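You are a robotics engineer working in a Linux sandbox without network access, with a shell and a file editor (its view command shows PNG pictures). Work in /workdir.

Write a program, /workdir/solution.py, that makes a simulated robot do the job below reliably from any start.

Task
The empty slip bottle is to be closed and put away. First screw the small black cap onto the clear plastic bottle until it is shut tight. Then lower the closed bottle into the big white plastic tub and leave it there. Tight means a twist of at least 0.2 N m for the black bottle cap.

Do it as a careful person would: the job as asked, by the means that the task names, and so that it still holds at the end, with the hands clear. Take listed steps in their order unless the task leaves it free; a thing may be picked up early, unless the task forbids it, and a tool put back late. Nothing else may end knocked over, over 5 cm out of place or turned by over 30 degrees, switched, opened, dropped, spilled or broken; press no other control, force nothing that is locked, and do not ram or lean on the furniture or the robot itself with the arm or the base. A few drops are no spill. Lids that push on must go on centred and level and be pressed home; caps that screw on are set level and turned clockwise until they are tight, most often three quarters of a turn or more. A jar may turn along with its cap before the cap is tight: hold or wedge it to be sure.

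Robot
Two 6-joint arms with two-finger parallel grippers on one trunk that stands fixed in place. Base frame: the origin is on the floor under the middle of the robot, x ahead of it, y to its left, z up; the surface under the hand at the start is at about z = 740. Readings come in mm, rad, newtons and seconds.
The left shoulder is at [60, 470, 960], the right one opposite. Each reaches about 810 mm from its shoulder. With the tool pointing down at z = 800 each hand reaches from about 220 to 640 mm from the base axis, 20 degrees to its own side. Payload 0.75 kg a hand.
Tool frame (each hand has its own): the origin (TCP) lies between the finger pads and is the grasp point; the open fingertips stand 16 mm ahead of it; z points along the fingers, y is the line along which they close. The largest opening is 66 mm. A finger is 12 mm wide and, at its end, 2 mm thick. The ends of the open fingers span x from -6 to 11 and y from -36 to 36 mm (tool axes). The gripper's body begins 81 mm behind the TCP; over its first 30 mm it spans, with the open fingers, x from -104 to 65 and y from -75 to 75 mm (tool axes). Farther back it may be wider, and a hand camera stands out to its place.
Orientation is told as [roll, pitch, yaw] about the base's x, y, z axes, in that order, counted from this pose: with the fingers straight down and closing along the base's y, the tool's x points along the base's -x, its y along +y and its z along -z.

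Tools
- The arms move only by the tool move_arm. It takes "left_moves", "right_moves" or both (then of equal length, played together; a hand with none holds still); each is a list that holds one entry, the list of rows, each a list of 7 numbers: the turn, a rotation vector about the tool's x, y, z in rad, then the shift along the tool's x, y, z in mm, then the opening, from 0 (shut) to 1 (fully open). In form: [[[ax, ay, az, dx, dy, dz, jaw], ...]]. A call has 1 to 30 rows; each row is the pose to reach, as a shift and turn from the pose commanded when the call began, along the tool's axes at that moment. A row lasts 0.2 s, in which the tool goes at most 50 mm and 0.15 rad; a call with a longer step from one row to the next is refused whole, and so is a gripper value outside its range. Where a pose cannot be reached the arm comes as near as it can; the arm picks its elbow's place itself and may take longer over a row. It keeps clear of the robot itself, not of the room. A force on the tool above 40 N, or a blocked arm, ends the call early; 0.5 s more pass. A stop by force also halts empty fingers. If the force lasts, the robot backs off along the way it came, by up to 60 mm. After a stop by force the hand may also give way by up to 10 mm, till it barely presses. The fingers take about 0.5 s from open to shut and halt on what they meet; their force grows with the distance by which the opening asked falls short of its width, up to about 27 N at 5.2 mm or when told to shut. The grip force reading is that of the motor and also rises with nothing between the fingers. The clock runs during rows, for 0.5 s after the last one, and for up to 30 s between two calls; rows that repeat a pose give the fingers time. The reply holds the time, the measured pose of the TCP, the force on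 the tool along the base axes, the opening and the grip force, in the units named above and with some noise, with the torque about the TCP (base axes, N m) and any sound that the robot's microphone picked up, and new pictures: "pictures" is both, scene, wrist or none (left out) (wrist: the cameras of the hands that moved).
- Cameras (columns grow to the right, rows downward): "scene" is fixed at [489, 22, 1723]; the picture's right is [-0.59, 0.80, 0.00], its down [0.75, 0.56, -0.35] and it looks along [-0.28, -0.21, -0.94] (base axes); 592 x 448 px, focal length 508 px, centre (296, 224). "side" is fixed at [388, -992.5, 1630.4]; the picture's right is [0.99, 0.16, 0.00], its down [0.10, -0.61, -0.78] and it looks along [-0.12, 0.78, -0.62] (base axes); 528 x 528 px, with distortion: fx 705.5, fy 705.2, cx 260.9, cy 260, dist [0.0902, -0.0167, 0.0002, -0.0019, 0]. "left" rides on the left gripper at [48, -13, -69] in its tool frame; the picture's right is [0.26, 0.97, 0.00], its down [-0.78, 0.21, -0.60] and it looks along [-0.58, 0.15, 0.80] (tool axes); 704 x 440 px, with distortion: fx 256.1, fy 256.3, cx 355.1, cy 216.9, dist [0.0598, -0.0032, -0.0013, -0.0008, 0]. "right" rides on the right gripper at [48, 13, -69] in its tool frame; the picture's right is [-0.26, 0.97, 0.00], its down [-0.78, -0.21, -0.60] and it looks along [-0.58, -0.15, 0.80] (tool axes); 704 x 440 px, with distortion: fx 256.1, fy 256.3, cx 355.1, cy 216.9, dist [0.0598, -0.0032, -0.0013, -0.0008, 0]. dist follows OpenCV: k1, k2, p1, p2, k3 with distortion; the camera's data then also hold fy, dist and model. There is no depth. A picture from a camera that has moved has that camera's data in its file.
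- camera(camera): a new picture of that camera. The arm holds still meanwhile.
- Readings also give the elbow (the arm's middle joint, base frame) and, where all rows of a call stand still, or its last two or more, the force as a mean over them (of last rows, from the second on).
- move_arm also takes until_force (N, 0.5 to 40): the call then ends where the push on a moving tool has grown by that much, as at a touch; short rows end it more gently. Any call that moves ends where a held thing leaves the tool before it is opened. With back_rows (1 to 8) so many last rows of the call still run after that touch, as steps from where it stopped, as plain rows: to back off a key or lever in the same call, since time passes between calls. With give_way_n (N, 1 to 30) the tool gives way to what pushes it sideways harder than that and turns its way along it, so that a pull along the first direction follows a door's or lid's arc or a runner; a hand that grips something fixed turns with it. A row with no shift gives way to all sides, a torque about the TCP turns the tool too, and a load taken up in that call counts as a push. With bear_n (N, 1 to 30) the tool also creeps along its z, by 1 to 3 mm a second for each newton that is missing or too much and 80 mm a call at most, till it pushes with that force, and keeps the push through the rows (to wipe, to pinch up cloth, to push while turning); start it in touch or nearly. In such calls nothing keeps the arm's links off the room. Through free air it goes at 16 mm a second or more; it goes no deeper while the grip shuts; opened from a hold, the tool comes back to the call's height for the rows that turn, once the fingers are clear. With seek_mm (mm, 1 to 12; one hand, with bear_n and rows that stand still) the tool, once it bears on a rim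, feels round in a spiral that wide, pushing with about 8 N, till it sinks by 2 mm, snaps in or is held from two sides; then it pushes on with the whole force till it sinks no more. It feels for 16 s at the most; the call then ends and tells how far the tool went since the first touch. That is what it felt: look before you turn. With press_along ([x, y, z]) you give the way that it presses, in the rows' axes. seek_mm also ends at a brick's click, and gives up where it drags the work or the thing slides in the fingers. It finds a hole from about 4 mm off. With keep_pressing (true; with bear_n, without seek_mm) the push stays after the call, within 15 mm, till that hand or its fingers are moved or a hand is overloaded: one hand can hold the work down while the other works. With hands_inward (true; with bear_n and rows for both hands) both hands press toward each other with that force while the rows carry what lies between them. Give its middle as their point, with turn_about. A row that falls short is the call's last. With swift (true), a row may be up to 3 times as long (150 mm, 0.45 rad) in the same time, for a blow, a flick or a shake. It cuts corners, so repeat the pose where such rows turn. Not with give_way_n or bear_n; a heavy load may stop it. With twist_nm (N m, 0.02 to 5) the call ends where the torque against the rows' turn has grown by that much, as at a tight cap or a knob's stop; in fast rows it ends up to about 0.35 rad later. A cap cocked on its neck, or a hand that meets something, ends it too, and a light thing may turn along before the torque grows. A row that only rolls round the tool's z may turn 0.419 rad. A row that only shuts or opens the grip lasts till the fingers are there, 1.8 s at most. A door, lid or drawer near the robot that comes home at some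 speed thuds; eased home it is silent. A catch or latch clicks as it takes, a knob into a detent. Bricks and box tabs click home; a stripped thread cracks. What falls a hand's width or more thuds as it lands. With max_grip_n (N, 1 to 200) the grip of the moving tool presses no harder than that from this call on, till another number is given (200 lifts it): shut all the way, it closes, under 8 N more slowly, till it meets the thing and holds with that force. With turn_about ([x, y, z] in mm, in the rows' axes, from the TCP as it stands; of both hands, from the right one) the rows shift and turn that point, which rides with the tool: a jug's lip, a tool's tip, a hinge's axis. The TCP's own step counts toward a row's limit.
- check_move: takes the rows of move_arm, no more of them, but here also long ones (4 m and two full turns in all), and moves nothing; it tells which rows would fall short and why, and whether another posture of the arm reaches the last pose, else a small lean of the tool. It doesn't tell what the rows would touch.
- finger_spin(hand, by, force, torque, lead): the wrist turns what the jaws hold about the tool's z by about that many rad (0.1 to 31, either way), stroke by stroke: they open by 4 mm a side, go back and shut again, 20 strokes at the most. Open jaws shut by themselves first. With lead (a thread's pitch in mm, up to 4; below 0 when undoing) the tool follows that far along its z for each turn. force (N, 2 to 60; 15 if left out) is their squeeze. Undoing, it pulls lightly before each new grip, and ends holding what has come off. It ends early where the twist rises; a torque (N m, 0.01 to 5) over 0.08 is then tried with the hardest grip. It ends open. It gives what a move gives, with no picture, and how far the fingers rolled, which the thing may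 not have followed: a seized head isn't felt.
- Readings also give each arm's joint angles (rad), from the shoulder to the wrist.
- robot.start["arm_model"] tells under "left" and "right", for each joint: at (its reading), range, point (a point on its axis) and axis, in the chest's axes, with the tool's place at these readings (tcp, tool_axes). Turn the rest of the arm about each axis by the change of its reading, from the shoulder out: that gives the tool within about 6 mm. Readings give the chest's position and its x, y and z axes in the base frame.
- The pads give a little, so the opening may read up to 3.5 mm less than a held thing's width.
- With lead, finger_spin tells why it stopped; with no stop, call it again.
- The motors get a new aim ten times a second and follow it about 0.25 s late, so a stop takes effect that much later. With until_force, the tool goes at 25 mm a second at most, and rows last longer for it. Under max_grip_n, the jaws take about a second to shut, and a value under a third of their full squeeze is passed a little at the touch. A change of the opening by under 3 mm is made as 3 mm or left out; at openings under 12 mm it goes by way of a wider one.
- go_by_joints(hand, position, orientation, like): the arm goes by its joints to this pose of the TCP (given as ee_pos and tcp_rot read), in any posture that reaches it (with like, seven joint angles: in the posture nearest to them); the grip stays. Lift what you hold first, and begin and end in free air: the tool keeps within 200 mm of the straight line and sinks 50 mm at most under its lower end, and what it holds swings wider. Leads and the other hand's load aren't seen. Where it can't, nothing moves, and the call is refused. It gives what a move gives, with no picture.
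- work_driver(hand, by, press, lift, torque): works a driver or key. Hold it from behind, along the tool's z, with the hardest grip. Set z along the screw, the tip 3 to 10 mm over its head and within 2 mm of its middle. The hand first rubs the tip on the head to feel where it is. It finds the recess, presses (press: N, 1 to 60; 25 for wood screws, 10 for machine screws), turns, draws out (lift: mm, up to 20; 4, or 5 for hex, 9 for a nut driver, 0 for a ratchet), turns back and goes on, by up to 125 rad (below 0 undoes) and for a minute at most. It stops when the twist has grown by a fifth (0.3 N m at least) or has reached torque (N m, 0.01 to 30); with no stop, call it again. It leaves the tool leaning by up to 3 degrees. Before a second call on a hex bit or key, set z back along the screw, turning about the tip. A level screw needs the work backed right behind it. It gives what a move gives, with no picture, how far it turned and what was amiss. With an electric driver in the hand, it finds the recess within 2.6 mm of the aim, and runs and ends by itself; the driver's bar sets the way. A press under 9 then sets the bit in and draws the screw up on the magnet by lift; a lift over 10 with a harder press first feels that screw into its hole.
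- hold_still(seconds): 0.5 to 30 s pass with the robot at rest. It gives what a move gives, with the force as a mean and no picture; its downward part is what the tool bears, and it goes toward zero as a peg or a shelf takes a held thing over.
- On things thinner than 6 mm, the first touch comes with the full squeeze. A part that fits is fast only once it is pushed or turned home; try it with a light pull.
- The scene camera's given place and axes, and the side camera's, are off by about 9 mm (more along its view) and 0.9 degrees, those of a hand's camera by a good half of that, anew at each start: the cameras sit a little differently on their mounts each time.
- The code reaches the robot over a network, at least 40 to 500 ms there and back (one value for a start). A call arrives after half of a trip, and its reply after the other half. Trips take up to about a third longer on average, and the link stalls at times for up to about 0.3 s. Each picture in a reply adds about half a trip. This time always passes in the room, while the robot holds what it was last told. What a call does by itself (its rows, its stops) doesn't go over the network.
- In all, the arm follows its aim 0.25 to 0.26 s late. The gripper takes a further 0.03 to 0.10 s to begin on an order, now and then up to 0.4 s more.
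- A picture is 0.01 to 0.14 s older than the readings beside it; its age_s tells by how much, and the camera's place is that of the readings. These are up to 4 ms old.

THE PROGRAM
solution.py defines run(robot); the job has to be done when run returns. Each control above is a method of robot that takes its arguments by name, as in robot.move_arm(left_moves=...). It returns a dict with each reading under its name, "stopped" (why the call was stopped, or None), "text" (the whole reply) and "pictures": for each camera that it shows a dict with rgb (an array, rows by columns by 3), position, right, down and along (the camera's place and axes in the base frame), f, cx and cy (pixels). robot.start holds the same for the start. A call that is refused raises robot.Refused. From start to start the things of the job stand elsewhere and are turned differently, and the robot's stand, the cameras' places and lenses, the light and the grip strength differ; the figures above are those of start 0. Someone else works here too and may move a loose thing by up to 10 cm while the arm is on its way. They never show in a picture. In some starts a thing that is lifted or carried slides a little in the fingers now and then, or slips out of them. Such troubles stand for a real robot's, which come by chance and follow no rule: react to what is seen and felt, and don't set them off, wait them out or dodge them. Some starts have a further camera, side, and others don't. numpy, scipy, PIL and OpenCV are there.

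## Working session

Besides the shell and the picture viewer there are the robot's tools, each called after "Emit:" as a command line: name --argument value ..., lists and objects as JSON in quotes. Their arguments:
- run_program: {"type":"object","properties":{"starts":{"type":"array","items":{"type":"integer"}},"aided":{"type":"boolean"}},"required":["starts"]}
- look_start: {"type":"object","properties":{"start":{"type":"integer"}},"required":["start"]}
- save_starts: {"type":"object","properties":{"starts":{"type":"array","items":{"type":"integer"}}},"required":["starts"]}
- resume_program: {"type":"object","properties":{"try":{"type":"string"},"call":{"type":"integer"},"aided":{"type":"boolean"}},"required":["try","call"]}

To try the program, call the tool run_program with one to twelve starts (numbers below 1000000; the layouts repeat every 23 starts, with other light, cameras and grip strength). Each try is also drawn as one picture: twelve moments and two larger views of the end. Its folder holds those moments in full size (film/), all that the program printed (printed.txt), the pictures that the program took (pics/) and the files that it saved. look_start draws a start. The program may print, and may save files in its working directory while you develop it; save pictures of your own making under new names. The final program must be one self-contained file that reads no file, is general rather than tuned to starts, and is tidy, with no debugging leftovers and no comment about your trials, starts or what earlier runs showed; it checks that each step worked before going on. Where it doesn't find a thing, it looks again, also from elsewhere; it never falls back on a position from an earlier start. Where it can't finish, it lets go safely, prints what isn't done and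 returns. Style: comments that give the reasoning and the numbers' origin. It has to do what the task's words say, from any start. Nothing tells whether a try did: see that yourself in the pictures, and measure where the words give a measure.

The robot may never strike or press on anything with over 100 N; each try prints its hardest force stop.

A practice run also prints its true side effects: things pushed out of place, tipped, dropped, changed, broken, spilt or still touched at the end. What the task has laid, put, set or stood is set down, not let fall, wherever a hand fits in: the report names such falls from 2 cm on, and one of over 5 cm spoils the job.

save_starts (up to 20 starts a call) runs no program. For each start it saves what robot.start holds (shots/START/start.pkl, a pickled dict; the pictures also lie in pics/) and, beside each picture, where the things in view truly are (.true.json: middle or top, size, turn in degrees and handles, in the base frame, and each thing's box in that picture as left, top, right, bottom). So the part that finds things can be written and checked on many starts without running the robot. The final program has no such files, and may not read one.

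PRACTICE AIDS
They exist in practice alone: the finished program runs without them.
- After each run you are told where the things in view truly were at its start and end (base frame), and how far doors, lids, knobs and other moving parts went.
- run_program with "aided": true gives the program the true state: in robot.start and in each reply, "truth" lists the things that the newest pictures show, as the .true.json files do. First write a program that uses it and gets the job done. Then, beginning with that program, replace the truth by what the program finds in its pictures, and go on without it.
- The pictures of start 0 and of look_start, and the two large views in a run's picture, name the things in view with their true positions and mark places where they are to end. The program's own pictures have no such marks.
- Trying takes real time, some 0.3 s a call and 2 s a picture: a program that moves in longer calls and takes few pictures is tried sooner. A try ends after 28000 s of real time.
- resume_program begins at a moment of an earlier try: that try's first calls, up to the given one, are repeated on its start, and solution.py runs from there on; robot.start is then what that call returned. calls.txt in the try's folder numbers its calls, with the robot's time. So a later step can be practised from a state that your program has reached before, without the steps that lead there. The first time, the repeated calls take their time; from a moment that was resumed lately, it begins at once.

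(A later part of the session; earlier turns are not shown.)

```bash
cd /workdir && ls && cat src/a_head.py && cat src/b_vision.py
```

```text
__pycache__
build.py
core.py
crop.py
dev.py
ev1.py
fing.pkl
fing.py
fing2.py
fit0.py
geo.py
kin.py
lib0.py
ls_truth.py
mont.py
pics
prof.py
runs
shots
solution.py
src
start0
tile.py
v
viz.py
x1.py
x2.py
"""Screw the black cap onto the clear bottle, then stand the bottle in the white tub.

Units are mm, rad and N in the base frame unless a name says otherwise.

The arms' readings are several mm and degrees off, by an amount that changes with the
posture but little between neighbouring poses. So every close move is aimed at the place
and the upright at which the hand's own camera shows the thing: the error is then the same
in the measurement and in the move, and it cancels.
"""
import cv2
import numpy as np
from scipy.ndimage import gaussian_filter1d, map_coordinates
from scipy.spatial.transform import Rotation

UP = np.array([0.0, 0.0, 1.0])
DOWNWARD = np.diag([-1.0, 1.0, -1.0])   # tool axes at roll = pitch = yaw = 0
TABLE_Z = 739.0                         # given as "about 740"
OPEN = 66.0                             # largest opening


class Trouble(Exception):
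    """A step that could not be done."""


def unit(v):
    return v / np.linalg.norm(v, axis=-1, keepdims=True)


def turn(rotvec):
    return Rotation.from_rotvec(rotvec).as_matrix()


def rotvec(matrix):
    return Rotation.from_matrix(matrix).as_rotvec()


def angle(a, b):
    return np.arccos(np.clip(unit(a) @ unit(b), -1, 1))


def swing(a, b):
    """The shortest rotation that takes direction a to direction b."""
    normal = np.cross(unit(a), unit(b))
    size = np.linalg.norm(normal)
    return turn(normal * angle(a, b) / size) if size > 1e-9 else np.eye(3)


def flat(v):
    return float(np.hypot(v[0], v[1]))
# ---------------------------------------------------------------------------------------
# Seeing. All three things are bodies of revolution of known size, so the outline in a
# single picture gives a thing's place and its axis.
# ---------------------------------------------------------------------------------------

class Shape:
    """A body of revolution: convex parts, each a list of (radius, height) from the foot up.

    rings are further circles that show as edges, as (radius, height, sign); the sign of an
    edge is +1 where its outside is brighter, -1 where its inside is, 0 where either may be.
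    """

    def __init__(self, parts, height, contrast, sign=1, rings=(), mouth=None, lid=None):
        self.parts, self.height, self.contrast = parts, height, contrast
        self.sign, self.rings, self.mouth, self.lid = sign, rings, mouth, lid

    def outline(self, foot, axis, eye, step):
        """Edge points seen from eye, about step apart, with tangents, outward ways, signs."""
        frame = swing(UP, axis)
        eye = frame.T @ (eye - foot)
        far, bearing = max(flat(eye), 1e-6), np.arctan2(eye[1], eye[0])
        rows = []   # radius, height, bearing, rise of the tangent (r, z; 0, 0 = round), sign

        def circle(radius):
            count = max(12, int(2 * np.pi * radius / step))
            return bearing + (np.arange(count) + 0.5) * 2 * np.pi / count

        def facing(low, high, theta):
            return ((high[1] - low[1]) * (far * np.cos(theta - bearing) - low[0])
                    - (high[0] - low[0]) * (eye[2] - low[1])) > 0

        for part, closed_top in self.parts:
            full = [(0, part[0][1])] + part + [(0, part[-1][1])]
            for (r0, z0), (r1, z1) in zip(part, part[1:]):   # where the view grazes a wall
                cosine = (r0 + (r1 - r0) * (eye[2] - z0) / (z1 - z0)) / far
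                if abs(cosine) < 1:
                    off = np.arccos(cosine)
                    sight = unit(np.array([far - r0 * cosine, r0 * np.sin(off), eye[2] - z0]))
                    wall = np.array([(r1 - r0) * cosine, -(r1 - r0) * np.sin(off), z1 - z0])
                    count = int(round(np.linalg.norm(np.cross(wall, sight)) / step))
                    for t in (np.arange(count) + 0.5) / max(count, 1):
                        for theta in (bearing - off, bearing + off):
                            rows.append((r0 + t * (r1 - r0), z0 + t * (z1 - z0), theta,
                                         r1 - r0, z1 - z0, self.sign))
            for i in range(1, len(full) - (1 if closed_top else 2)):   # where it grazes a rim
                theta = circle(full[i][0])
                edge = facing(full[i - 1], full[i], theta) != facing(full[i], full[i + 1], theta)
                rows += [(*full[i], t, 0, 0, self.sign) for t in theta[edge]]
        for radius, height, sign in self.rings:
            theta = circle(radius)
            if not self.mouth:   # only the near side of a top differs from the silhouette
                theta = theta[far * np.cos(theta - bearing) > 1.3 * radius]
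            rows += [(radius, height, t, 0, 0, sign) for t in theta]

        radius, height, theta, rise_r, rise_z, sign = np.array(rows).reshape(-1, 6).T
        out = np.c_[np.cos(theta), np.sin(theta), 0 * theta]
        points = out * radius[:, None] + height[:, None] * UP
        round_ = (rise_z == 0)[:, None]
        tangents = np.where(round_, np.cross(UP, out), out * rise_r[:, None] + rise_z[:, None] * UP)

        def crossing(level):
            t = (level - height) / (eye[2] - height)
            return np.linalg.norm((points + t[:, None] * (eye - points))[:, :2], axis=1)

        seen = np.ones(len(points), bool)
        if self.mouth:   # a ring on the floor shows only through the mouth
            seen = (radius != self.rings[0][0]) | (crossing(self.height) < self.mouth - 3)
        if self.lid:     # the cap hides what lies behind it
            wide, low, high = self.lid
            seen = (height >= low) | (np.minimum(crossing(low), crossing(high)) > wide + 1.5)
        return (points[seen] @ frame.T + foot, unit(tangents[seen]) @ frame.T,
                out[seen] @ frame.T, sign[seen])


# Sizes are measured from pictures of the things. contrast is the step in log brightness per
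# pixel that counts as a clear edge: the bottle shows only as a thin dark line.
BODY = [(31.3, 0), (33, 3.3), (33, 85), (32.2, 89), (17, 113)]
CAP_R, CAP_H, NECK_R, BOTTLE_H, CLOSED_H = 20.0, 16.0, 17.0, 130.0, 132.0
TUB_R, TUB_H, TUB_FLOOR_R, TUB_FLOOR = 87.0, 131.0, 71.5, 7.0
BOTTLE = Shape([(BODY, False), ([(NECK_R, 113), (NECK_R, BOTTLE_H)], False)], BOTTLE_H, 0.02)
CAP = Shape([([(CAP_R, 0), (CAP_R, CAP_H - 0.5)], True)], CAP_H, 0.05,
            rings=[(CAP_R - 0.5, CAP_H, -1)])
CLOSED = Shape([(BODY, False), ([(CAP_R, CLOSED_H - CAP_H), (CAP_R, CLOSED_H - 0.5)], True)],
               CLOSED_H, 0.02, lid=(CAP_R, CLOSED_H - CAP_H, CLOSED_H))
TUB = Shape([([(73.5, 0), (TUB_R, TUB_H)], True)], TUB_H, 0.05, sign=0,
            rings=[(TUB_FLOOR_R, TUB_FLOOR, 1)], mouth=TUB_R)

# A finger's end in the tool frame, measured in the hand cameras' pictures: its corners
# along x, its reach along z, its thickness, and the slopes (x, y per mm back) of the two
# long edges that the camera sees as its outline.
TIP_X, TIP_Z, TIP_THICK = (8.0, -2.0), 17.0, 1.35
OUTER_SLOPE, INNER_SLOPE = (0.208, 0.413), (-0.348, 0.094)


def finger_corners(width, side, back):
    """A finger's outline from its outer edge round the tip to its inner edge."""
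    y = width / 2
    corners = np.array([
        [TIP_X[0] + back * OUTER_SLOPE[0], y + TIP_THICK + back * OUTER_SLOPE[1], TIP_Z - back],
        [TIP_X[0], y + TIP_THICK, TIP_Z], [TIP_X[0], y, TIP_Z], [TIP_X[1], y, TIP_Z],
        [TIP_X[1] + back * INNER_SLOPE[0], y + back * INNER_SLOPE[1], TIP_Z - back]])
    return corners * [1, side, 1]


class Sighting:
    """Where a thing seems to stand, which way its axis points and how well the outline fits."""

    def __init__(self, foot, axis, score=0.0, share=0.0):
        self.foot, self.axis = np.array(foot, float), unit(np.array(axis, float))
        self.score, self.share = score, share

    def at(self, height):
        return self.foot + height * self.axis


class View:
    """One picture with its camera."""

    def __init__(self, picture):
        self.eye = np.array(picture["position"], float)
        u, _, vt = np.linalg.svd(np.array([picture[k] for k in ("right", "down", "along")]).T)
        self.axes = u @ vt
        self.focal = np.array([picture["f"], picture.get("fy", picture["f"])])
        self.centre = np.array([picture["cx"], picture["cy"]])
        self.dist = picture.get("dist", np.zeros(5))
        self.rgb = picture["rgb"]
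        logs = np.log(self.rgb.astype(np.float32) + 8)
        # Log brightness makes edges alike in any light. The table is brown and the things
        # are neutral, so some red-minus-blue is added for them to stand out the more.
        warmth = cv2.GaussianBlur(logs[..., 0] - logs[..., 2], (0, 0), 0.7)
        self.grey = cv2.GaussianBlur(logs.mean(2) + 0.5 * warmth, (0, 0), 0.7)
        self.free = np.zeros(self.grey.shape, np.uint8)   # 1 where nothing of the hand shows
        self.free[3:-3, 3:-3] = 1

    def project(self, points):
        local = (points - self.eye) @ self.axes
        depth = np.maximum(local[..., 2], 1.0)
        x, y = np.clip(local[..., 0] / depth, -2, 2), np.clip(local[..., 1] / depth, -2, 2)
        k1, k2, p1, p2, k3 = self.dist
        r2 = x * x + y * y
        gain = 1 + r2 * (k1 + r2 * (k2 + r2 * k3))
        bent = np.stack([x * gain + 2 * p1 * x * y + p2 * (r2 + 2 * x * x),
                         y * gain + p1 * (r2 + 2 * y * y) + 2 * p2 * x * y], -1)
        return bent * self.focal + self.centre

    def cover(self, pixels, margin=4):
        """Leave the convex hull of these pixels out of all fits."""
        hull = cv2.convexHull(np.round(pixels).astype(np.int32))
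        cv2.fillConvexPoly(self.free, hull, 0)
        cv2.polylines(self.free, [hull], True, 0, 2 * margin)

    def cells(self, pixels):
        rows, columns = self.free.shape
        return (np.clip(np.rint(pixels[..., 1]).astype(int), 0, rows - 1),
                np.clip(np.rint(pixels[..., 0]).astype(int), 0, columns - 1))

    def edges(self, points, tangents, outward):
        """The pixels of edge points, their outward normals, and how far each moves along its
        normal for a mm along the base's x, y and z."""
        pixels = self.project(points)
        slopes = np.stack([self.project(points + 0.01 * e) - pixels for e in np.eye(3)], -1) / 0.01
        along = np.einsum("nij,nj->ni", slopes, tangents)
        normals = unit(np.c_[along[:, 1], -along[:, 0]] + 1e-12)
        gains = np.einsum("ni,nij->nj", normals, slopes)
        flip = np.where((gains * outward).sum(1) < 0, -1.0, 1.0)[:, None]
        return pixels, normals * flip, gains * flip

    def profiles(self, pixels, normals, signs, reach):
        """Edge strength across each edge point, every quarter pixel out to +-reach."""
        offsets = np.arange(-reach - 0.5, reach + 0.51, 0.25)
        across = pixels[:, None] + offsets[:, None] * normals[:, None]
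        sideways = np.c_[-normals[:, 1], normals[:, 0]][:, None]
        # Three parallel lines are averaged against the grain; the difference between the
        # outer two tells of an edge that runs some other way.
        lines = [map_coordinates(self.grey, (across + k * sideways).T[::-1], order=1,
                                 mode="nearest").T for k in (-1.5, 0, 1.5)]
        mean = sum(lines) / 3
        step = mean[:, 4:] - mean[:, :-4]
        step = np.where(signs[:, None] == 0, np.abs(step), step * signs[:, None])
        step -= np.abs(lines[2] - lines[0])[:, 2:-2] / 3
        return offsets[2:-2], np.maximum(step, 0) * self.free[self.cells(across[:, 2:-2])]

    def match(self, model, move, state, spread, contrast, reach):
        """Fit a model's edges to the picture. Returns the state, the score and the visible share.

        model(state) gives the edge points, tangents, outward ways, signs, the point that turns
        are taken about, and the state's present distance from the prior; move(state, d) shifts
        and turns it by the six numbers d; spread holds the prior's standard deviations.
        """
        draws = np.random.default_rng(0).standard_normal((6000, 6))
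        draws[0] = 0
        prior = np.diag(1 / np.square(spread))
        # Random trials get near the best fit from afar, then least squares finish it.
        stages = [(r, True) for r in (reach, reach, reach / 2, reach / 2, 3) if r >= 3]
        for span, rough in stages + [(2.5, False), (2, False), (2, False), (2, False), (4, None)]:
            points, tangents, outward, signs, pivot, drift = model(state)
            pixels, normals, gains = self.edges(points, tangents, outward)
            seen = self.free[self.cells(pixels)] > 0
            if seen.sum() < 12:
                return state, 0.0, 0.0
            jac = np.c_[gains, np.cross(points - pivot, gains)][seen]
            offsets, steps = self.profiles(pixels[seen], normals[seen], signs[seen], round(span))
            strength = np.tanh(steps / contrast)
            if rough is None:
                # An outline is an edge with a quiet outside; clutter has edges everywhere.
                on, off = strength[:, np.abs(offsets) <= 0.75], strength[:, offsets >= 3]
                return state, on.max(1).mean() - 0.5 * off.mean(), seen.mean()
            if rough:
                smooth = gaussian_filter1d(strength, max(span / 2, 2), axis=1, mode="constant")
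                smooth[:, [0, -1]] = 0
                scatter = np.linalg.inv(jac.T @ jac / len(jac) / (span / 5) ** 2 + prior)
                trials = draws @ np.linalg.cholesky(scatter).T
                index = np.clip(np.rint((trials @ jac.T - offsets[0]) * 4).astype(int),
                                0, len(offsets) - 1)
                merit = smooth[np.arange(len(jac)), index].mean(1)
                merit -= 0.004 * (np.square((trials + drift) / spread)).sum(1)
                change = trials[np.argmax(merit)]
            else:
                pull = steps ** 3 * np.exp(-0.5 * np.square(offsets / (span / 2)))
                misses = (pull * offsets).sum(1) / (pull.sum(1) + 1e-15)
                weights = strength.max(1) ** 2 / (1 + np.square(misses / (span / 4)))
                # Errors along an outline go together, so a point counts as 0.7 px, not less.
                weighted = jac.T * weights / 0.7 ** 2
                change = np.linalg.solve(weighted @ jac + prior, weighted @ misses - prior @ drift)
            state = move(state, change)

    def fit(self, shape, guess, shift=(30, 30, 12), tilt=0.06, reach=12):
        """Refine a guess, which is taken to be good to about shift (mm) and tilt (rad)."""
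        middle = shape.height / 2
        step = np.linalg.norm(guess.at(middle) - self.eye) / self.focal[0] * 3   # 3 px apart

        def model(s):
            drift = np.r_[s.at(middle) - guess.at(middle), np.cross(guess.axis, s.axis)]
            return *shape.outline(s.foot, s.axis, self.eye, step), s.at(middle), drift

        def move(s, d):
            axis = turn(d[3:]) @ s.axis
            return Sighting(s.at(middle) + d[:3] - middle * axis, axis)

        spread = np.r_[shift, tilt, tilt, tilt]
        found, score, share = self.match(model, move, guess, spread, shape.contrast, reach)
        return Sighting(found.foot, found.axis, score, share)

    def scan(self, shape, low, high, level, axis=UP):
        """Score the outline on a grid of places between two corners, standing on this level."""
        slope = [cv2.Sobel(self.grey, cv2.CV_32F, *d) / 8 for d in ((1, 0), (0, 1))]
        maps = []
        for theta in np.arange(16) * np.pi / 8:
            c, s = np.cos(theta), np.sin(theta)
            step = c * slope[0] + s * slope[1] - np.abs(c * slope[1] - s * slope[0])
            maps.append(cv2.dilate(np.tanh(np.maximum(step, 0) / shape.contrast), np.ones((3, 3))))
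        maps = np.array(maps, np.float32)
        maps = np.concatenate([maps, np.maximum(maps, np.roll(maps, 8, 0))])   # either sign
        maps = (maps - [cv2.blur(m, (15, 15)) for m in maps]) * self.free
        # The outline changes slowly with the place, so one serves a tile of 30 mm.
        tile = np.mgrid[-15:15:2.5, -15:15:2.5].reshape(2, -1).T
        tile = np.c_[tile, np.zeros(len(tile))]
        places, scores = [], []
        for x in np.arange(low[0] + 15, high[0] + 15, 30):
            for y in np.arange(low[1] + 15, high[1] + 15, 30):
                foot = np.array([x, y, level])
                *edge, signs = shape.outline(foot, axis, self.eye, shape.height / 50 + 3)
                if len(signs) < 12:
                    continue
                pixels, normals, _ = self.edges(*edge)
                if self.free[self.cells(pixels)].mean() < 0.15:
                    continue
                bins = np.rint(np.arctan2(normals[:, 1], normals[:, 0]) * 8 / np.pi).astype(int)
                bins = (bins + 8 * (signs < 0)) % 16 + 16 * (signs == 0)
                rows, columns = self.cells(self.project(edge[0] + tile[:, None]))
                seen = self.free[rows, columns].mean(1)
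                scores.append(maps[bins, rows, columns].mean(1) / np.sqrt(np.maximum(seen, 0.4)))
                places.append(foot + tile)
        if not places:
            return np.zeros((0, 3)), np.zeros(0)
        return np.concatenate(places), np.concatenate(scores)

    def search(self, shape, low, high, level=TABLE_Z, axis=UP, tilt=0.06, count=4):
        """The likeliest places of a thing between two corners, best first."""
        places, scores = self.scan(shape, low, high, level, axis)
        found = []
        while len(found) < count and len(scores):
            best = places[np.argmax(scores)]
            reach = np.clip(16 * self.focal[0] / np.linalg.norm(best - self.eye), 3, 16)
            found.append(self.fit(shape, Sighting(best, axis), tilt=tilt,
                                  reach=reach if tilt > 0.03 else 3))
            others = np.linalg.norm(places - best, axis=1) > 20
            places, scores = places[others], scores[others]
        return sorted(found, key=lambda s: -s.score * min(1.0, s.share / 0.6))

    def locate_camera(self, tcp, axes, width):
        """Where this hand camera really sits, from its view of the two finger ends.

        Returns the shift and turn of the camera in the tool frame, and the fit's score.
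        """
        points, tangents, outward = [], [], []
        for side in (-1, 1):
            corners = finger_corners(width, side, 45)
            for i, count in ((0, 14), (2, 6), (3, 14)):
                a, b = corners[i], corners[i + 1]
                for t in np.linspace(0.1, 0.9, count):
                    point = a + t * (b - a)
                    points.append(point)
                    tangents.append(unit(b - a))
                    outward.append(point - corners.mean(0) * [1, 1, 0] - [0, 0, min(point[2], 7)])
        points = np.array(points) @ axes.T + tcp
        tangents, outward = np.array(tangents) @ axes.T, np.array(outward) @ axes.T

        # Moving the fingers one way looks like moving the camera the other way.
        def model(s):
            moved = (points - self.eye) @ turn(s[3:]).T + self.eye + s[:3]
            return moved, tangents, outward, np.ones(len(points)), self.eye, s

        spread = np.r_[6, 6, 6, 0.006, 0.006, 0.006]   # the mounts' errors as given
        starts = [axes @ [x, y, 0] for x in (-6, 0, 6) for y in (-4, 4)]
        fits = [self.match(model, np.add, np.r_[s, 0, 0, 0], spread, 0.1, 20) for s in starts]
        state, score, _ = max(fits, key=lambda f: f[1])
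        return -axes.T @ turn(-state[3:]) @ state[:3], -axes.T @ state[3:], score

    def mount(self, tcp, axes, width, shift, twist):
        """Correct a hand camera's place, and leave the fingers out."""
        self.eye = self.eye + axes @ shift
        self.axes = turn(axes @ twist) @ self.axes
        for side in (-1, 1):
            # Behind 55 mm a finger bulges outward and then runs off the picture.
            corners = finger_corners(width, side, 55)
            bulge = np.array([[22, side * (width / 2 + 36), -36], [22, side * (width / 2 + 60), -60],
                              [-30, side * (width / 2 + 4), -65]])
            self.cover(self.project(np.vstack([corners, bulge]) @ axes.T + tcp))
```

```bash
cd /workdir && cat src/c_arm.py && cat dev.py && cat x1.py && cat x2.py && cat build.py && cat viz.py && cat ev1.py && cat tile.py
```

```text
# ---------------------------------------------------------------------------------------
# Moving. Each joint sticks until its command leads it by some mrad, which at the tool is
# up to 20 mm. Paths are therefore planned in joint angles, each joint is given that lead in
# the direction it is to go, and the lead is learnt afresh from every move.
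# ---------------------------------------------------------------------------------------

JOINTS = [0, 1, 3, 4, 5, 6]   # the third reading is a dummy: its range is zero
# First guess of the lead for going down / up in angle: waist, shoulder, elbow, forearm,
# wrist, roll. The shoulder needs most when it lifts the arm.
FIRST_LEADS = np.array([[-4, -22, -9, -4, -7, -4], [4, 10, 9, 4, 3, 4]]) / 1000
# Changes smaller than this (about 0.5 mm at the tool) are not worth a reversal of the joint.
LEAST_CHANGE = np.array([1, 1.5, 1.5, 2.5, 2.5, 5]) / 1000


class Arm:
    """One arm with its gripper and its camera."""

    def __init__(self, robot, name):
        self.robot, self.name = robot, name
        start = robot.start
        model = start["arm_model"][name]
        origin, chest = np.array(start["chest position"]), np.array(start["chest axes"])
        self.zero = np.array(model["at"])[JOINTS]
        self.limits = np.array(model["range"])[JOINTS]
        self.pivots = np.array(model["point"])[JOINTS] @ chest + origin
        self.hinges = unit(np.array(model["axis"])[JOINTS] @ chest)
        self.zero_tcp = np.array(model["tcp"]) @ chest + origin
        self.zero_axes = Rotation.from_matrix((np.array(model["tool_axes"]) @ chest).T).as_matrix()
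        self.shoulder = self.pivots[1]
        self.leads = FIRST_LEADS.copy()
        self.camera_shift, self.camera_twist = np.zeros(3), np.zeros(3)
        self.read(start)
        self.command = self.joints.copy()
        self.jaw = min(1.0, self.width / OPEN)

    def read(self, reply):
        def get(key):
            return np.array(reply[f"{self.name}_{key}"], float)

        self.tcp = get("ee_pos")
        self.axes = Rotation.from_euler("xyz", get("tcp_rot")).as_matrix() @ DOWNWARD
        self.force, self.torque = get("ft_force"), get("torque")
        self.width = float(get("gripper_width"))
        # The pose is read to finer steps than the angles are.
        self.joints = self.solve(self.tcp, self.axes, get("joint angles")[JOINTS])[0]

    def forward(self, joints):
        """The tool's place and axes at these angles, and each joint's point and axis."""
        rotation, shift = np.eye(3), np.zeros(3)
        pivots, hinges = [], []
        turns = turn(self.hinges * (joints - self.zero)[:, None])
        for pivot, hinge, step in zip(self.pivots, self.hinges, turns):
            pivots.append(rotation @ pivot + shift)
            hinges.append(rotation @ hinge)
            shift = shift + rotation @ (pivot - step @ pivot)
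            rotation = rotation @ step
        return (rotation @ self.zero_tcp + shift, rotation @ self.zero_axes,
                np.array(pivots), np.array(hinges))

    def solve(self, tcp, axes, joints):
        """The angles for a pose, starting from these, and how far they fall short (mm)."""
        joints = joints.copy()
        for _ in range(40):
            place, frame, pivots, hinges = self.forward(joints)
            # The wrist is 200 mm behind the TCP, which sets the weight of a turn.
            error = np.r_[tcp - place, 200 * rotvec(axes @ frame.T)]
            if np.linalg.norm(error) < 0.02:
                break
            jac = np.c_[np.cross(hinges, place - pivots), 200 * hinges].T
            change = np.linalg.solve(jac.T @ jac + 4 * np.eye(6), jac.T @ error)
            joints += change * min(1.0, 0.3 / np.abs(change).max())
            joints = np.clip(joints, *self.limits.T)
        return joints, np.linalg.norm(error)

    def send(self, rows, **options):
        reply = self.robot.move_arm(**{f"{self.name}_moves": [np.array(rows, float).tolist()]},
                                    pictures="none", **options)
        self.read(reply)
        return reply

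    def follow(self, poses, learn=True, **options):
        """Go through these poses, a row each. Returns why the move was stopped, if it was."""
        held, joints = self.joints.copy(), self.joints
        command, heading, commands = self.command.copy(), np.zeros(6, int), []
        for tcp, axes in poses:
            joints = self.solve(tcp, axes, joints)[0]
            moving = np.abs(joints - held) > LEAST_CHANGE
            heading[moving] = np.sign(joints - held)[moving]
            held[moving] = joints[moving]
            command = np.where(moving, held + np.where(heading > 0, *self.leads[::-1]), command)
            commands.append(command)
        while commands:
            tcp, axes = self.forward(self.command)[:2]
            rows, last = [], self.command
            while commands and len(rows) < 30:
                # A change of lead lengthens a row; split it to stay within 50 mm and 0.15 rad.
                before, after = self.forward(last), self.forward(commands[0])
                size = max(np.linalg.norm(after[0] - before[0]) / 47,
                           np.linalg.norm(rotvec(after[1] @ before[1].T)) / 0.14)
                last = commands.pop(0) if size <= 1 else last + (commands[0] - last) / np.ceil(size)
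                place, frame = self.forward(last)[:2]
                rows.append([*rotvec(axes.T @ frame), *(axes.T @ (place - tcp)), self.jaw])
            reply = self.send(rows, **options)
            self.command = last
            if reply["stopped"]:
                self.forget_command()
                return reply["stopped"]
        if learn:
            lead = self.command - self.joints
            self.leads[0] = np.where(heading < 0, lead, self.leads[0])
            self.leads[1] = np.where(heading > 0, lead, self.leads[1])
        return None

    def forget_command(self):
        """After a call that the robot ended or steered itself, its command is at the tool."""
        self.command = self.joints.copy()

    def line(self, tcp, axes, pace):
        """Poses along the straight way there, pace mm apart; the last few slow down."""
        shift, spin = tcp - self.tcp, rotvec(axes @ self.axes.T)
        count = max(np.linalg.norm(shift) / pace, np.linalg.norm(spin) / 0.13)
        marks = [count - back for back in (0, 0.15, 0.5, *np.arange(1.2, count)) if back < count]
        if np.linalg.norm(shift) < 6 and count < 1:
            marks = [count]
        return [(self.tcp + shift * m / count, turn(spin * m / count) @ self.axes)
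                for m in marks[::-1]]

    def move(self, tcp, axes=None, pace=40, within=None, **options):
        """Go straight to a pose; with within (mm), go on correcting till it is that close."""
        axes = self.axes if axes is None else axes
        for _ in range(5):
            stopped = self.follow(self.line(np.array(tcp, float), axes, pace), **options)
            if stopped or within is None or np.linalg.norm(self.tcp - tcp) < within:
                break
        return stopped

    def grip(self, width, rows=1, **options):
        self.jaw = width / OPEN
        return self.send([[0, 0, 0, 0, 0, 0, self.jaw]] * rows, **options)

    def picture(self):
        return View(self.robot.camera(camera=self.name)["pictures"][self.name])

    def look(self):
        view = self.picture()
        view.mount(self.tcp, self.axes, self.width, self.camera_shift, self.camera_twist)
        return view

    def calibrate(self):
        shift, twist, score = self.picture().locate_camera(self.tcp, self.axes, self.width)
        self.camera_shift, self.camera_twist = shift, twist
        return score

    def upright(self, bearing, axis=UP):
        """Tool axes with the fingers down along axis and the camera looking out along bearing."""
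        return swing(UP, axis) @ turn(bearing * UP) @ DOWNWARD

    def bearing(self, place):
        return np.arctan2(place[1] - self.shoulder[1], place[0] - self.shoulder[0])
import pickle, numpy as np
np.set_printoptions(linewidth=200,suppress=True,precision=1)
class Spy:
    """logs every call"""
    def __init__(s,robot,verbose=True): s._r=robot; s.start=robot.start; s.Refused=robot.Refused; s.log=[]; s.truth={}; s.last=robot.start; s.verbose=verbose; s.see(robot.start)
    def see(s,rep):
        for t in rep.get('truth',[]): s.truth[t['name']]=t
    def T(s,n):
        for k,t in s.truth.items():
            if k.endswith(n): return np.array(t['centre'])
    def tt(s):
        return ' '.join(f"{k.split()[-1]}{t['centre']} y{t['yaw']:.0f} t{t['tilt']}" for k,t in s.truth.items() if k in('slip bottle','black bottle cap'))
    def __getattr__(s,n):
        f=getattr(s._r,n)
        def g(**kw):
            rep=f(**kw); s.see(rep)
            if 'clock' in rep: s.last=rep
            s.log.append((n,kw,dict(s.last,**rep)))
            if s.verbose and 'clock' in rep:
                h=kw.get('hand') or ('left' if 'left_moves' in kw else 'right')
                o={k:v for k,v in kw.items() if k not in('left_moves','right_moves','pictures','hand')}
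                print(f" [{len(s.log)}] {rep['clock']} {h[0]} {rep[h+'_ee_pos']} F{rep[h+'_ft_force']} Tz{rep[h+'_torque'][2]} w{rep[h+'_gripper_width']} q7 {rep[h+'_joint angles'][6]} {o or ''} {rep['stopped'] or ''} {rep.get('sound','')}"+(' '+s.tt() if s.verbose==2 else ''))
            return rep
        return g
    def save(s): pickle.dump((s.start,s.log),open('log.pkl','wb'))
def extra(rep):
    return [l for l in rep['text'].split('\n') if not any(l.startswith(p) for p in('left_','right_','chest','clock'))]
def rel(r):
    b=r.truth['slip bottle']; c=r.truth['black bottle cap']
    return f"rel {(c['yaw']-b['yaw']+180)%360-180:.0f} bot {b['centre']} y{b['yaw']:.0f} t{b['tilt']} cap {c['centre']} t{c['tilt']}"
import sys; sys.path.insert(0,'/workdir')
from dev import *
def rep_(n,f,a): 
    print(n,f.foot,'tilt',np.degrees(np.cross(UP,f.axis))[:2],f'{f.score:.2f} {f.share:.2f}','in tool',a.axes.T@(f.foot-a.tcp),np.degrees(a.axes.T@np.cross(-a.axes[:,2],f.axis))[:2])
def run(robot):
    r=Spy(robot)
    try: go(r)
    finally: r.save()
def go(r):
    L=Arm(r,'left'); R=Arm(r,'right')
    R.move([280,-400,1100],DOWNWARD)
    cap=r.T('cap'); bot=r.T('slip bottle')
    b=L.bearing(cap)
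    L.move([cap[0],cap[1],930],L.upright(b),within=3); print('cal',L.calibrate(),L.camera_shift,np.degrees(L.camera_twist))
    L.move([cap[0],cap[1],830],L.upright(b),within=3); print('cal',L.calibrate(),L.camera_shift,np.degrees(L.camera_twist))
    cap=r.T('cap')
    f=L.look().search(CAP,cap[:2]-45,cap[:2]+45)[0]; rep_('cap',f,L)
    for h in (45,38,38):
        L.move(f.at(h),L.upright(b,f.axis),pace=20,within=1); print(L.leads*1e3)
        f=L.look().fit(CAP,f,shift=(6,6,6),tilt=.04); rep_('cap',f,L)
    L.move(f.at(20),L.upright(b,f.axis),pace=10,within=1)
    f=L.look().fit(CAP,f,shift=(6,6,6),tilt=.04); rep_('cap',f,L)
    r.verbose=2
    L.grip(0,max_grip_n=200)
    f=L.look().fit(CAP,f,shift=(6,6,6),tilt=.04); rep_('cap',f,L)
    loc=Sighting(L.axes.T@(f.foot-L.tcp),L.axes.T@f.axis)
    L.move(L.tcp+[0,0,170],pace=30)
    bot=r.T('slip bottle'); b=L.bearing(bot)
    L.move([bot[0],bot[1],930],L.upright(b,f.axis),within=2)
    def both(B):
        v=L.look(); c=v.fit(CAP,Sighting(L.tcp+L.axes@loc.foot,L.axes@loc.axis),shift=(3,3,3),tilt=.03,reach=8); rep_('held',c,L)
        v.cover(v.project(CAP.outline(c.foot,c.axis,v.eye,2)[0]))
        B=v.search(BOTTLE,r.T('slip bottle')[:2]-45,r.T('slip bottle')[:2]+45)[0] if B is None else v.fit(BOTTLE,B,shift=(6,6,6),tilt=.03); rep_('bottle',B,L)
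        d=c.foot-B.at(130); print('   gap',d@B.axis,'side',d-B.axis*(d@B.axis),'angle',np.degrees(angle(c.axis,B.axis)))
        return c,B
    c,B=both(None); c,B=both(None)
    for gap in (20,10,6,5,4):
        ax=swing(-L.axes[:,2],B.axis)@L.axes
        L.move(B.at(130+gap)-ax@L.axes.T@(c.foot-L.tcp),ax,pace=10,within=1.0); print(L.leads*1e3)
        c,B=both(B)
import sys; sys.path.insert(0,'/workdir')
from dev import *
def run(robot):
    r=Spy(robot,0)
    def mv(rows,**kw):
        rep=r.move_arm(left_moves=[[list(map(float,x)) for x in rows]],pictures='none',**kw)
        print(len(r.log),rep['left_ee_pos'],'F',rep['left_ft_force'],'T',rep['left_torque'],rep['left_gripper_width'],'q7',rep['left_joint angles'][6],rel(r),(rep['stopped'] or '')[:150],extra(rep)[1:] if not rep['stopped'] else ''); return rep
    r.camera(camera='left')
    mv([[0,0,-0.4*k,0,0,0,0] for k in range(1,8)])
    mv([[0,0,0,0,0,0,0]]*10,bear_n=5)
    for i in range(9):
        rep=mv([[0,0,0.1*k,0,0,0,0] for k in range(1,5)],bear_n=10,twist_nm=0.3)
    for i in range(10):
        rep=mv([[0,0,0.05*k,0,0,0,0] for k in range(1,5)],bear_n=22,twist_nm=0.4)
    r.camera(camera='left')
    r.save()
import glob,sys
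parts=[open(f).read().strip('\n') for f in sorted(glob.glob('/workdir/src/*.py'))]
txt='\n\n\n'.join(parts)+'\n'
open('/workdir/core.py','w').write(txt)
if len(sys.argv)>1:
    extra='' if sys.argv[1]=='final' else '\n\n'+open(sys.argv[1]).read()
    open('/workdir/solution.py','w').write(txt+extra)
from core import *
def overlay(v,items,S=2,box=None,pad=25):
    im=(255*(v.rgb[:,:,::-1]/255.)**0.7).astype(np.uint8); im[v.free==0]=im[v.free==0]//2+np.array([50,0,0],np.uint8)
    P=[v.project(sh.outline(s.foot,s.axis,v.eye,np.linalg.norm(s.foot-v.eye)/v.focal[0]*3)[0]) for sh,s in items]
    if box is None:
        A=np.vstack(P); box=(max(0,int(A[:,0].min())-pad),max(0,int(A[:,1].min())-pad),int(A[:,0].max())+pad,int(A[:,1].max())+pad)
    x0,y0,x1,y1=box; cr=cv2.resize(im[y0:y1,x0:x1],None,fx=S,fy=S,interpolation=cv2.INTER_CUBIC)
    for p,col in zip(P,[(0,255,0),(0,0,255),(255,255,0),(255,0,255)]*3):
        for u,w in p: cv2.circle(cr,(int((u-x0+.5)*S),int((w-y0+.5)*S)),1,col,-1)
    return cr
def sheet(ims,cols,name='v/t.png',labels=None):
    H=max(i.shape[0] for i in ims);W=max(i.shape[1] for i in ims); rows=(len(ims)+cols-1)//cols; M=np.zeros((rows*H,cols*W,3),np.uint8)
    for k,i in enumerate(ims):
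        M[k//cols*H:k//cols*H+i.shape[0],k%cols*W:k%cols*W+i.shape[1]]=i
        if labels: cv2.putText(M,str(labels[k]),(k%cols*W+4,k//cols*H+16),0,0.5,(0,255,255),1)
    cv2.imwrite('/workdir/'+name,M)
from core import *
import pickle,json,glob,time,sys
from lib0 import rpy2R
from multiprocessing import Pool
np.set_printoptions(linewidth=200,suppress=True,precision=1)
cv2.setNumThreads(1)
def truth(s):
    T={}
    for f in glob.glob(f'shots/{s}/pics/*.true.json'):
        for t in json.load(open(f))['things']: T[t['name']]=np.array(t['centre'])
    if s%23==5: T['black bottle cap']=np.array([310,90,747.])
    return T
def one(s):
    d=pickle.load(open(f'shots/{s}/start.pkl','rb')); T=truth(s); out=f'{s:2d}'
    for cam in sys.argv[1].split(','):
        v=View(d['pictures'][cam]); hand=cam in('left','right')
        if hand:
            p=np.array(d[cam+'_ee_pos']); R=rpy2R(d[cam+'_tcp_rot']); sh,tw,sc=v.locate_camera(p,R,66); v.mount(p,R,66,sh,tw); out+=f' | {cam} {sh} {sc:.2f}'
        for n,shape in(('slip bottle',BOTTLE),('black bottle cap',CAP),('reclaim tub',TUB)):
            f=v.search(shape,(200,-450),(620,320),tilt=0.06 if hand else 0.02)
            e=[flat(x.foot-T[n]) for x in f]; ok=[i for i,x in enumerate(e) if x<55]; bad=[x.score*min(1,x.share/.6) for x,y in zip(f,e) if y>=55]
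            out+=f' | {n[-3:]} '+(f'#{ok[0]} {f[ok[0]].score:.2f}/{f[ok[0]].share:.1f} e{e[ok[0]]:2.0f}' if ok else 'MISS           ')+f' bad {max(bad+[0]):.2f}'
    return out
if __name__=='__main__':
    t=time.time()
    with Pool(2) as p:
        for o in p.imap(one,eval(sys.argv[2])): print(o)
    print(time.time()-t)
import sys,cv2,numpy as np,os
out=sys.argv[1]; cols=int(sys.argv[2]); sc=float(sys.argv[3]); ims=[]
for f in sys.argv[4:]:
    im=cv2.imread(f); im=cv2.resize(im,None,fx=sc,fy=sc,interpolation=cv2.INTER_AREA if sc<1 else cv2.INTER_CUBIC)
    cv2.putText(im,os.path.basename(f)[:-4],(5,20),0,0.6,(0,255,0),2); ims.append(im)
H=max(i.shape[0] for i in ims);W=max(i.shape[1] for i in ims)
rows=(len(ims)+cols-1)//cols
M=np.zeros((rows*H,cols*W,3),np.uint8)
for k,i in enumerate(ims): M[k//cols*H:k//cols*H+i.shape[0],k%cols*W:k%cols*W+i.shape[1]]=i
cv2.imwrite(out,M)
```

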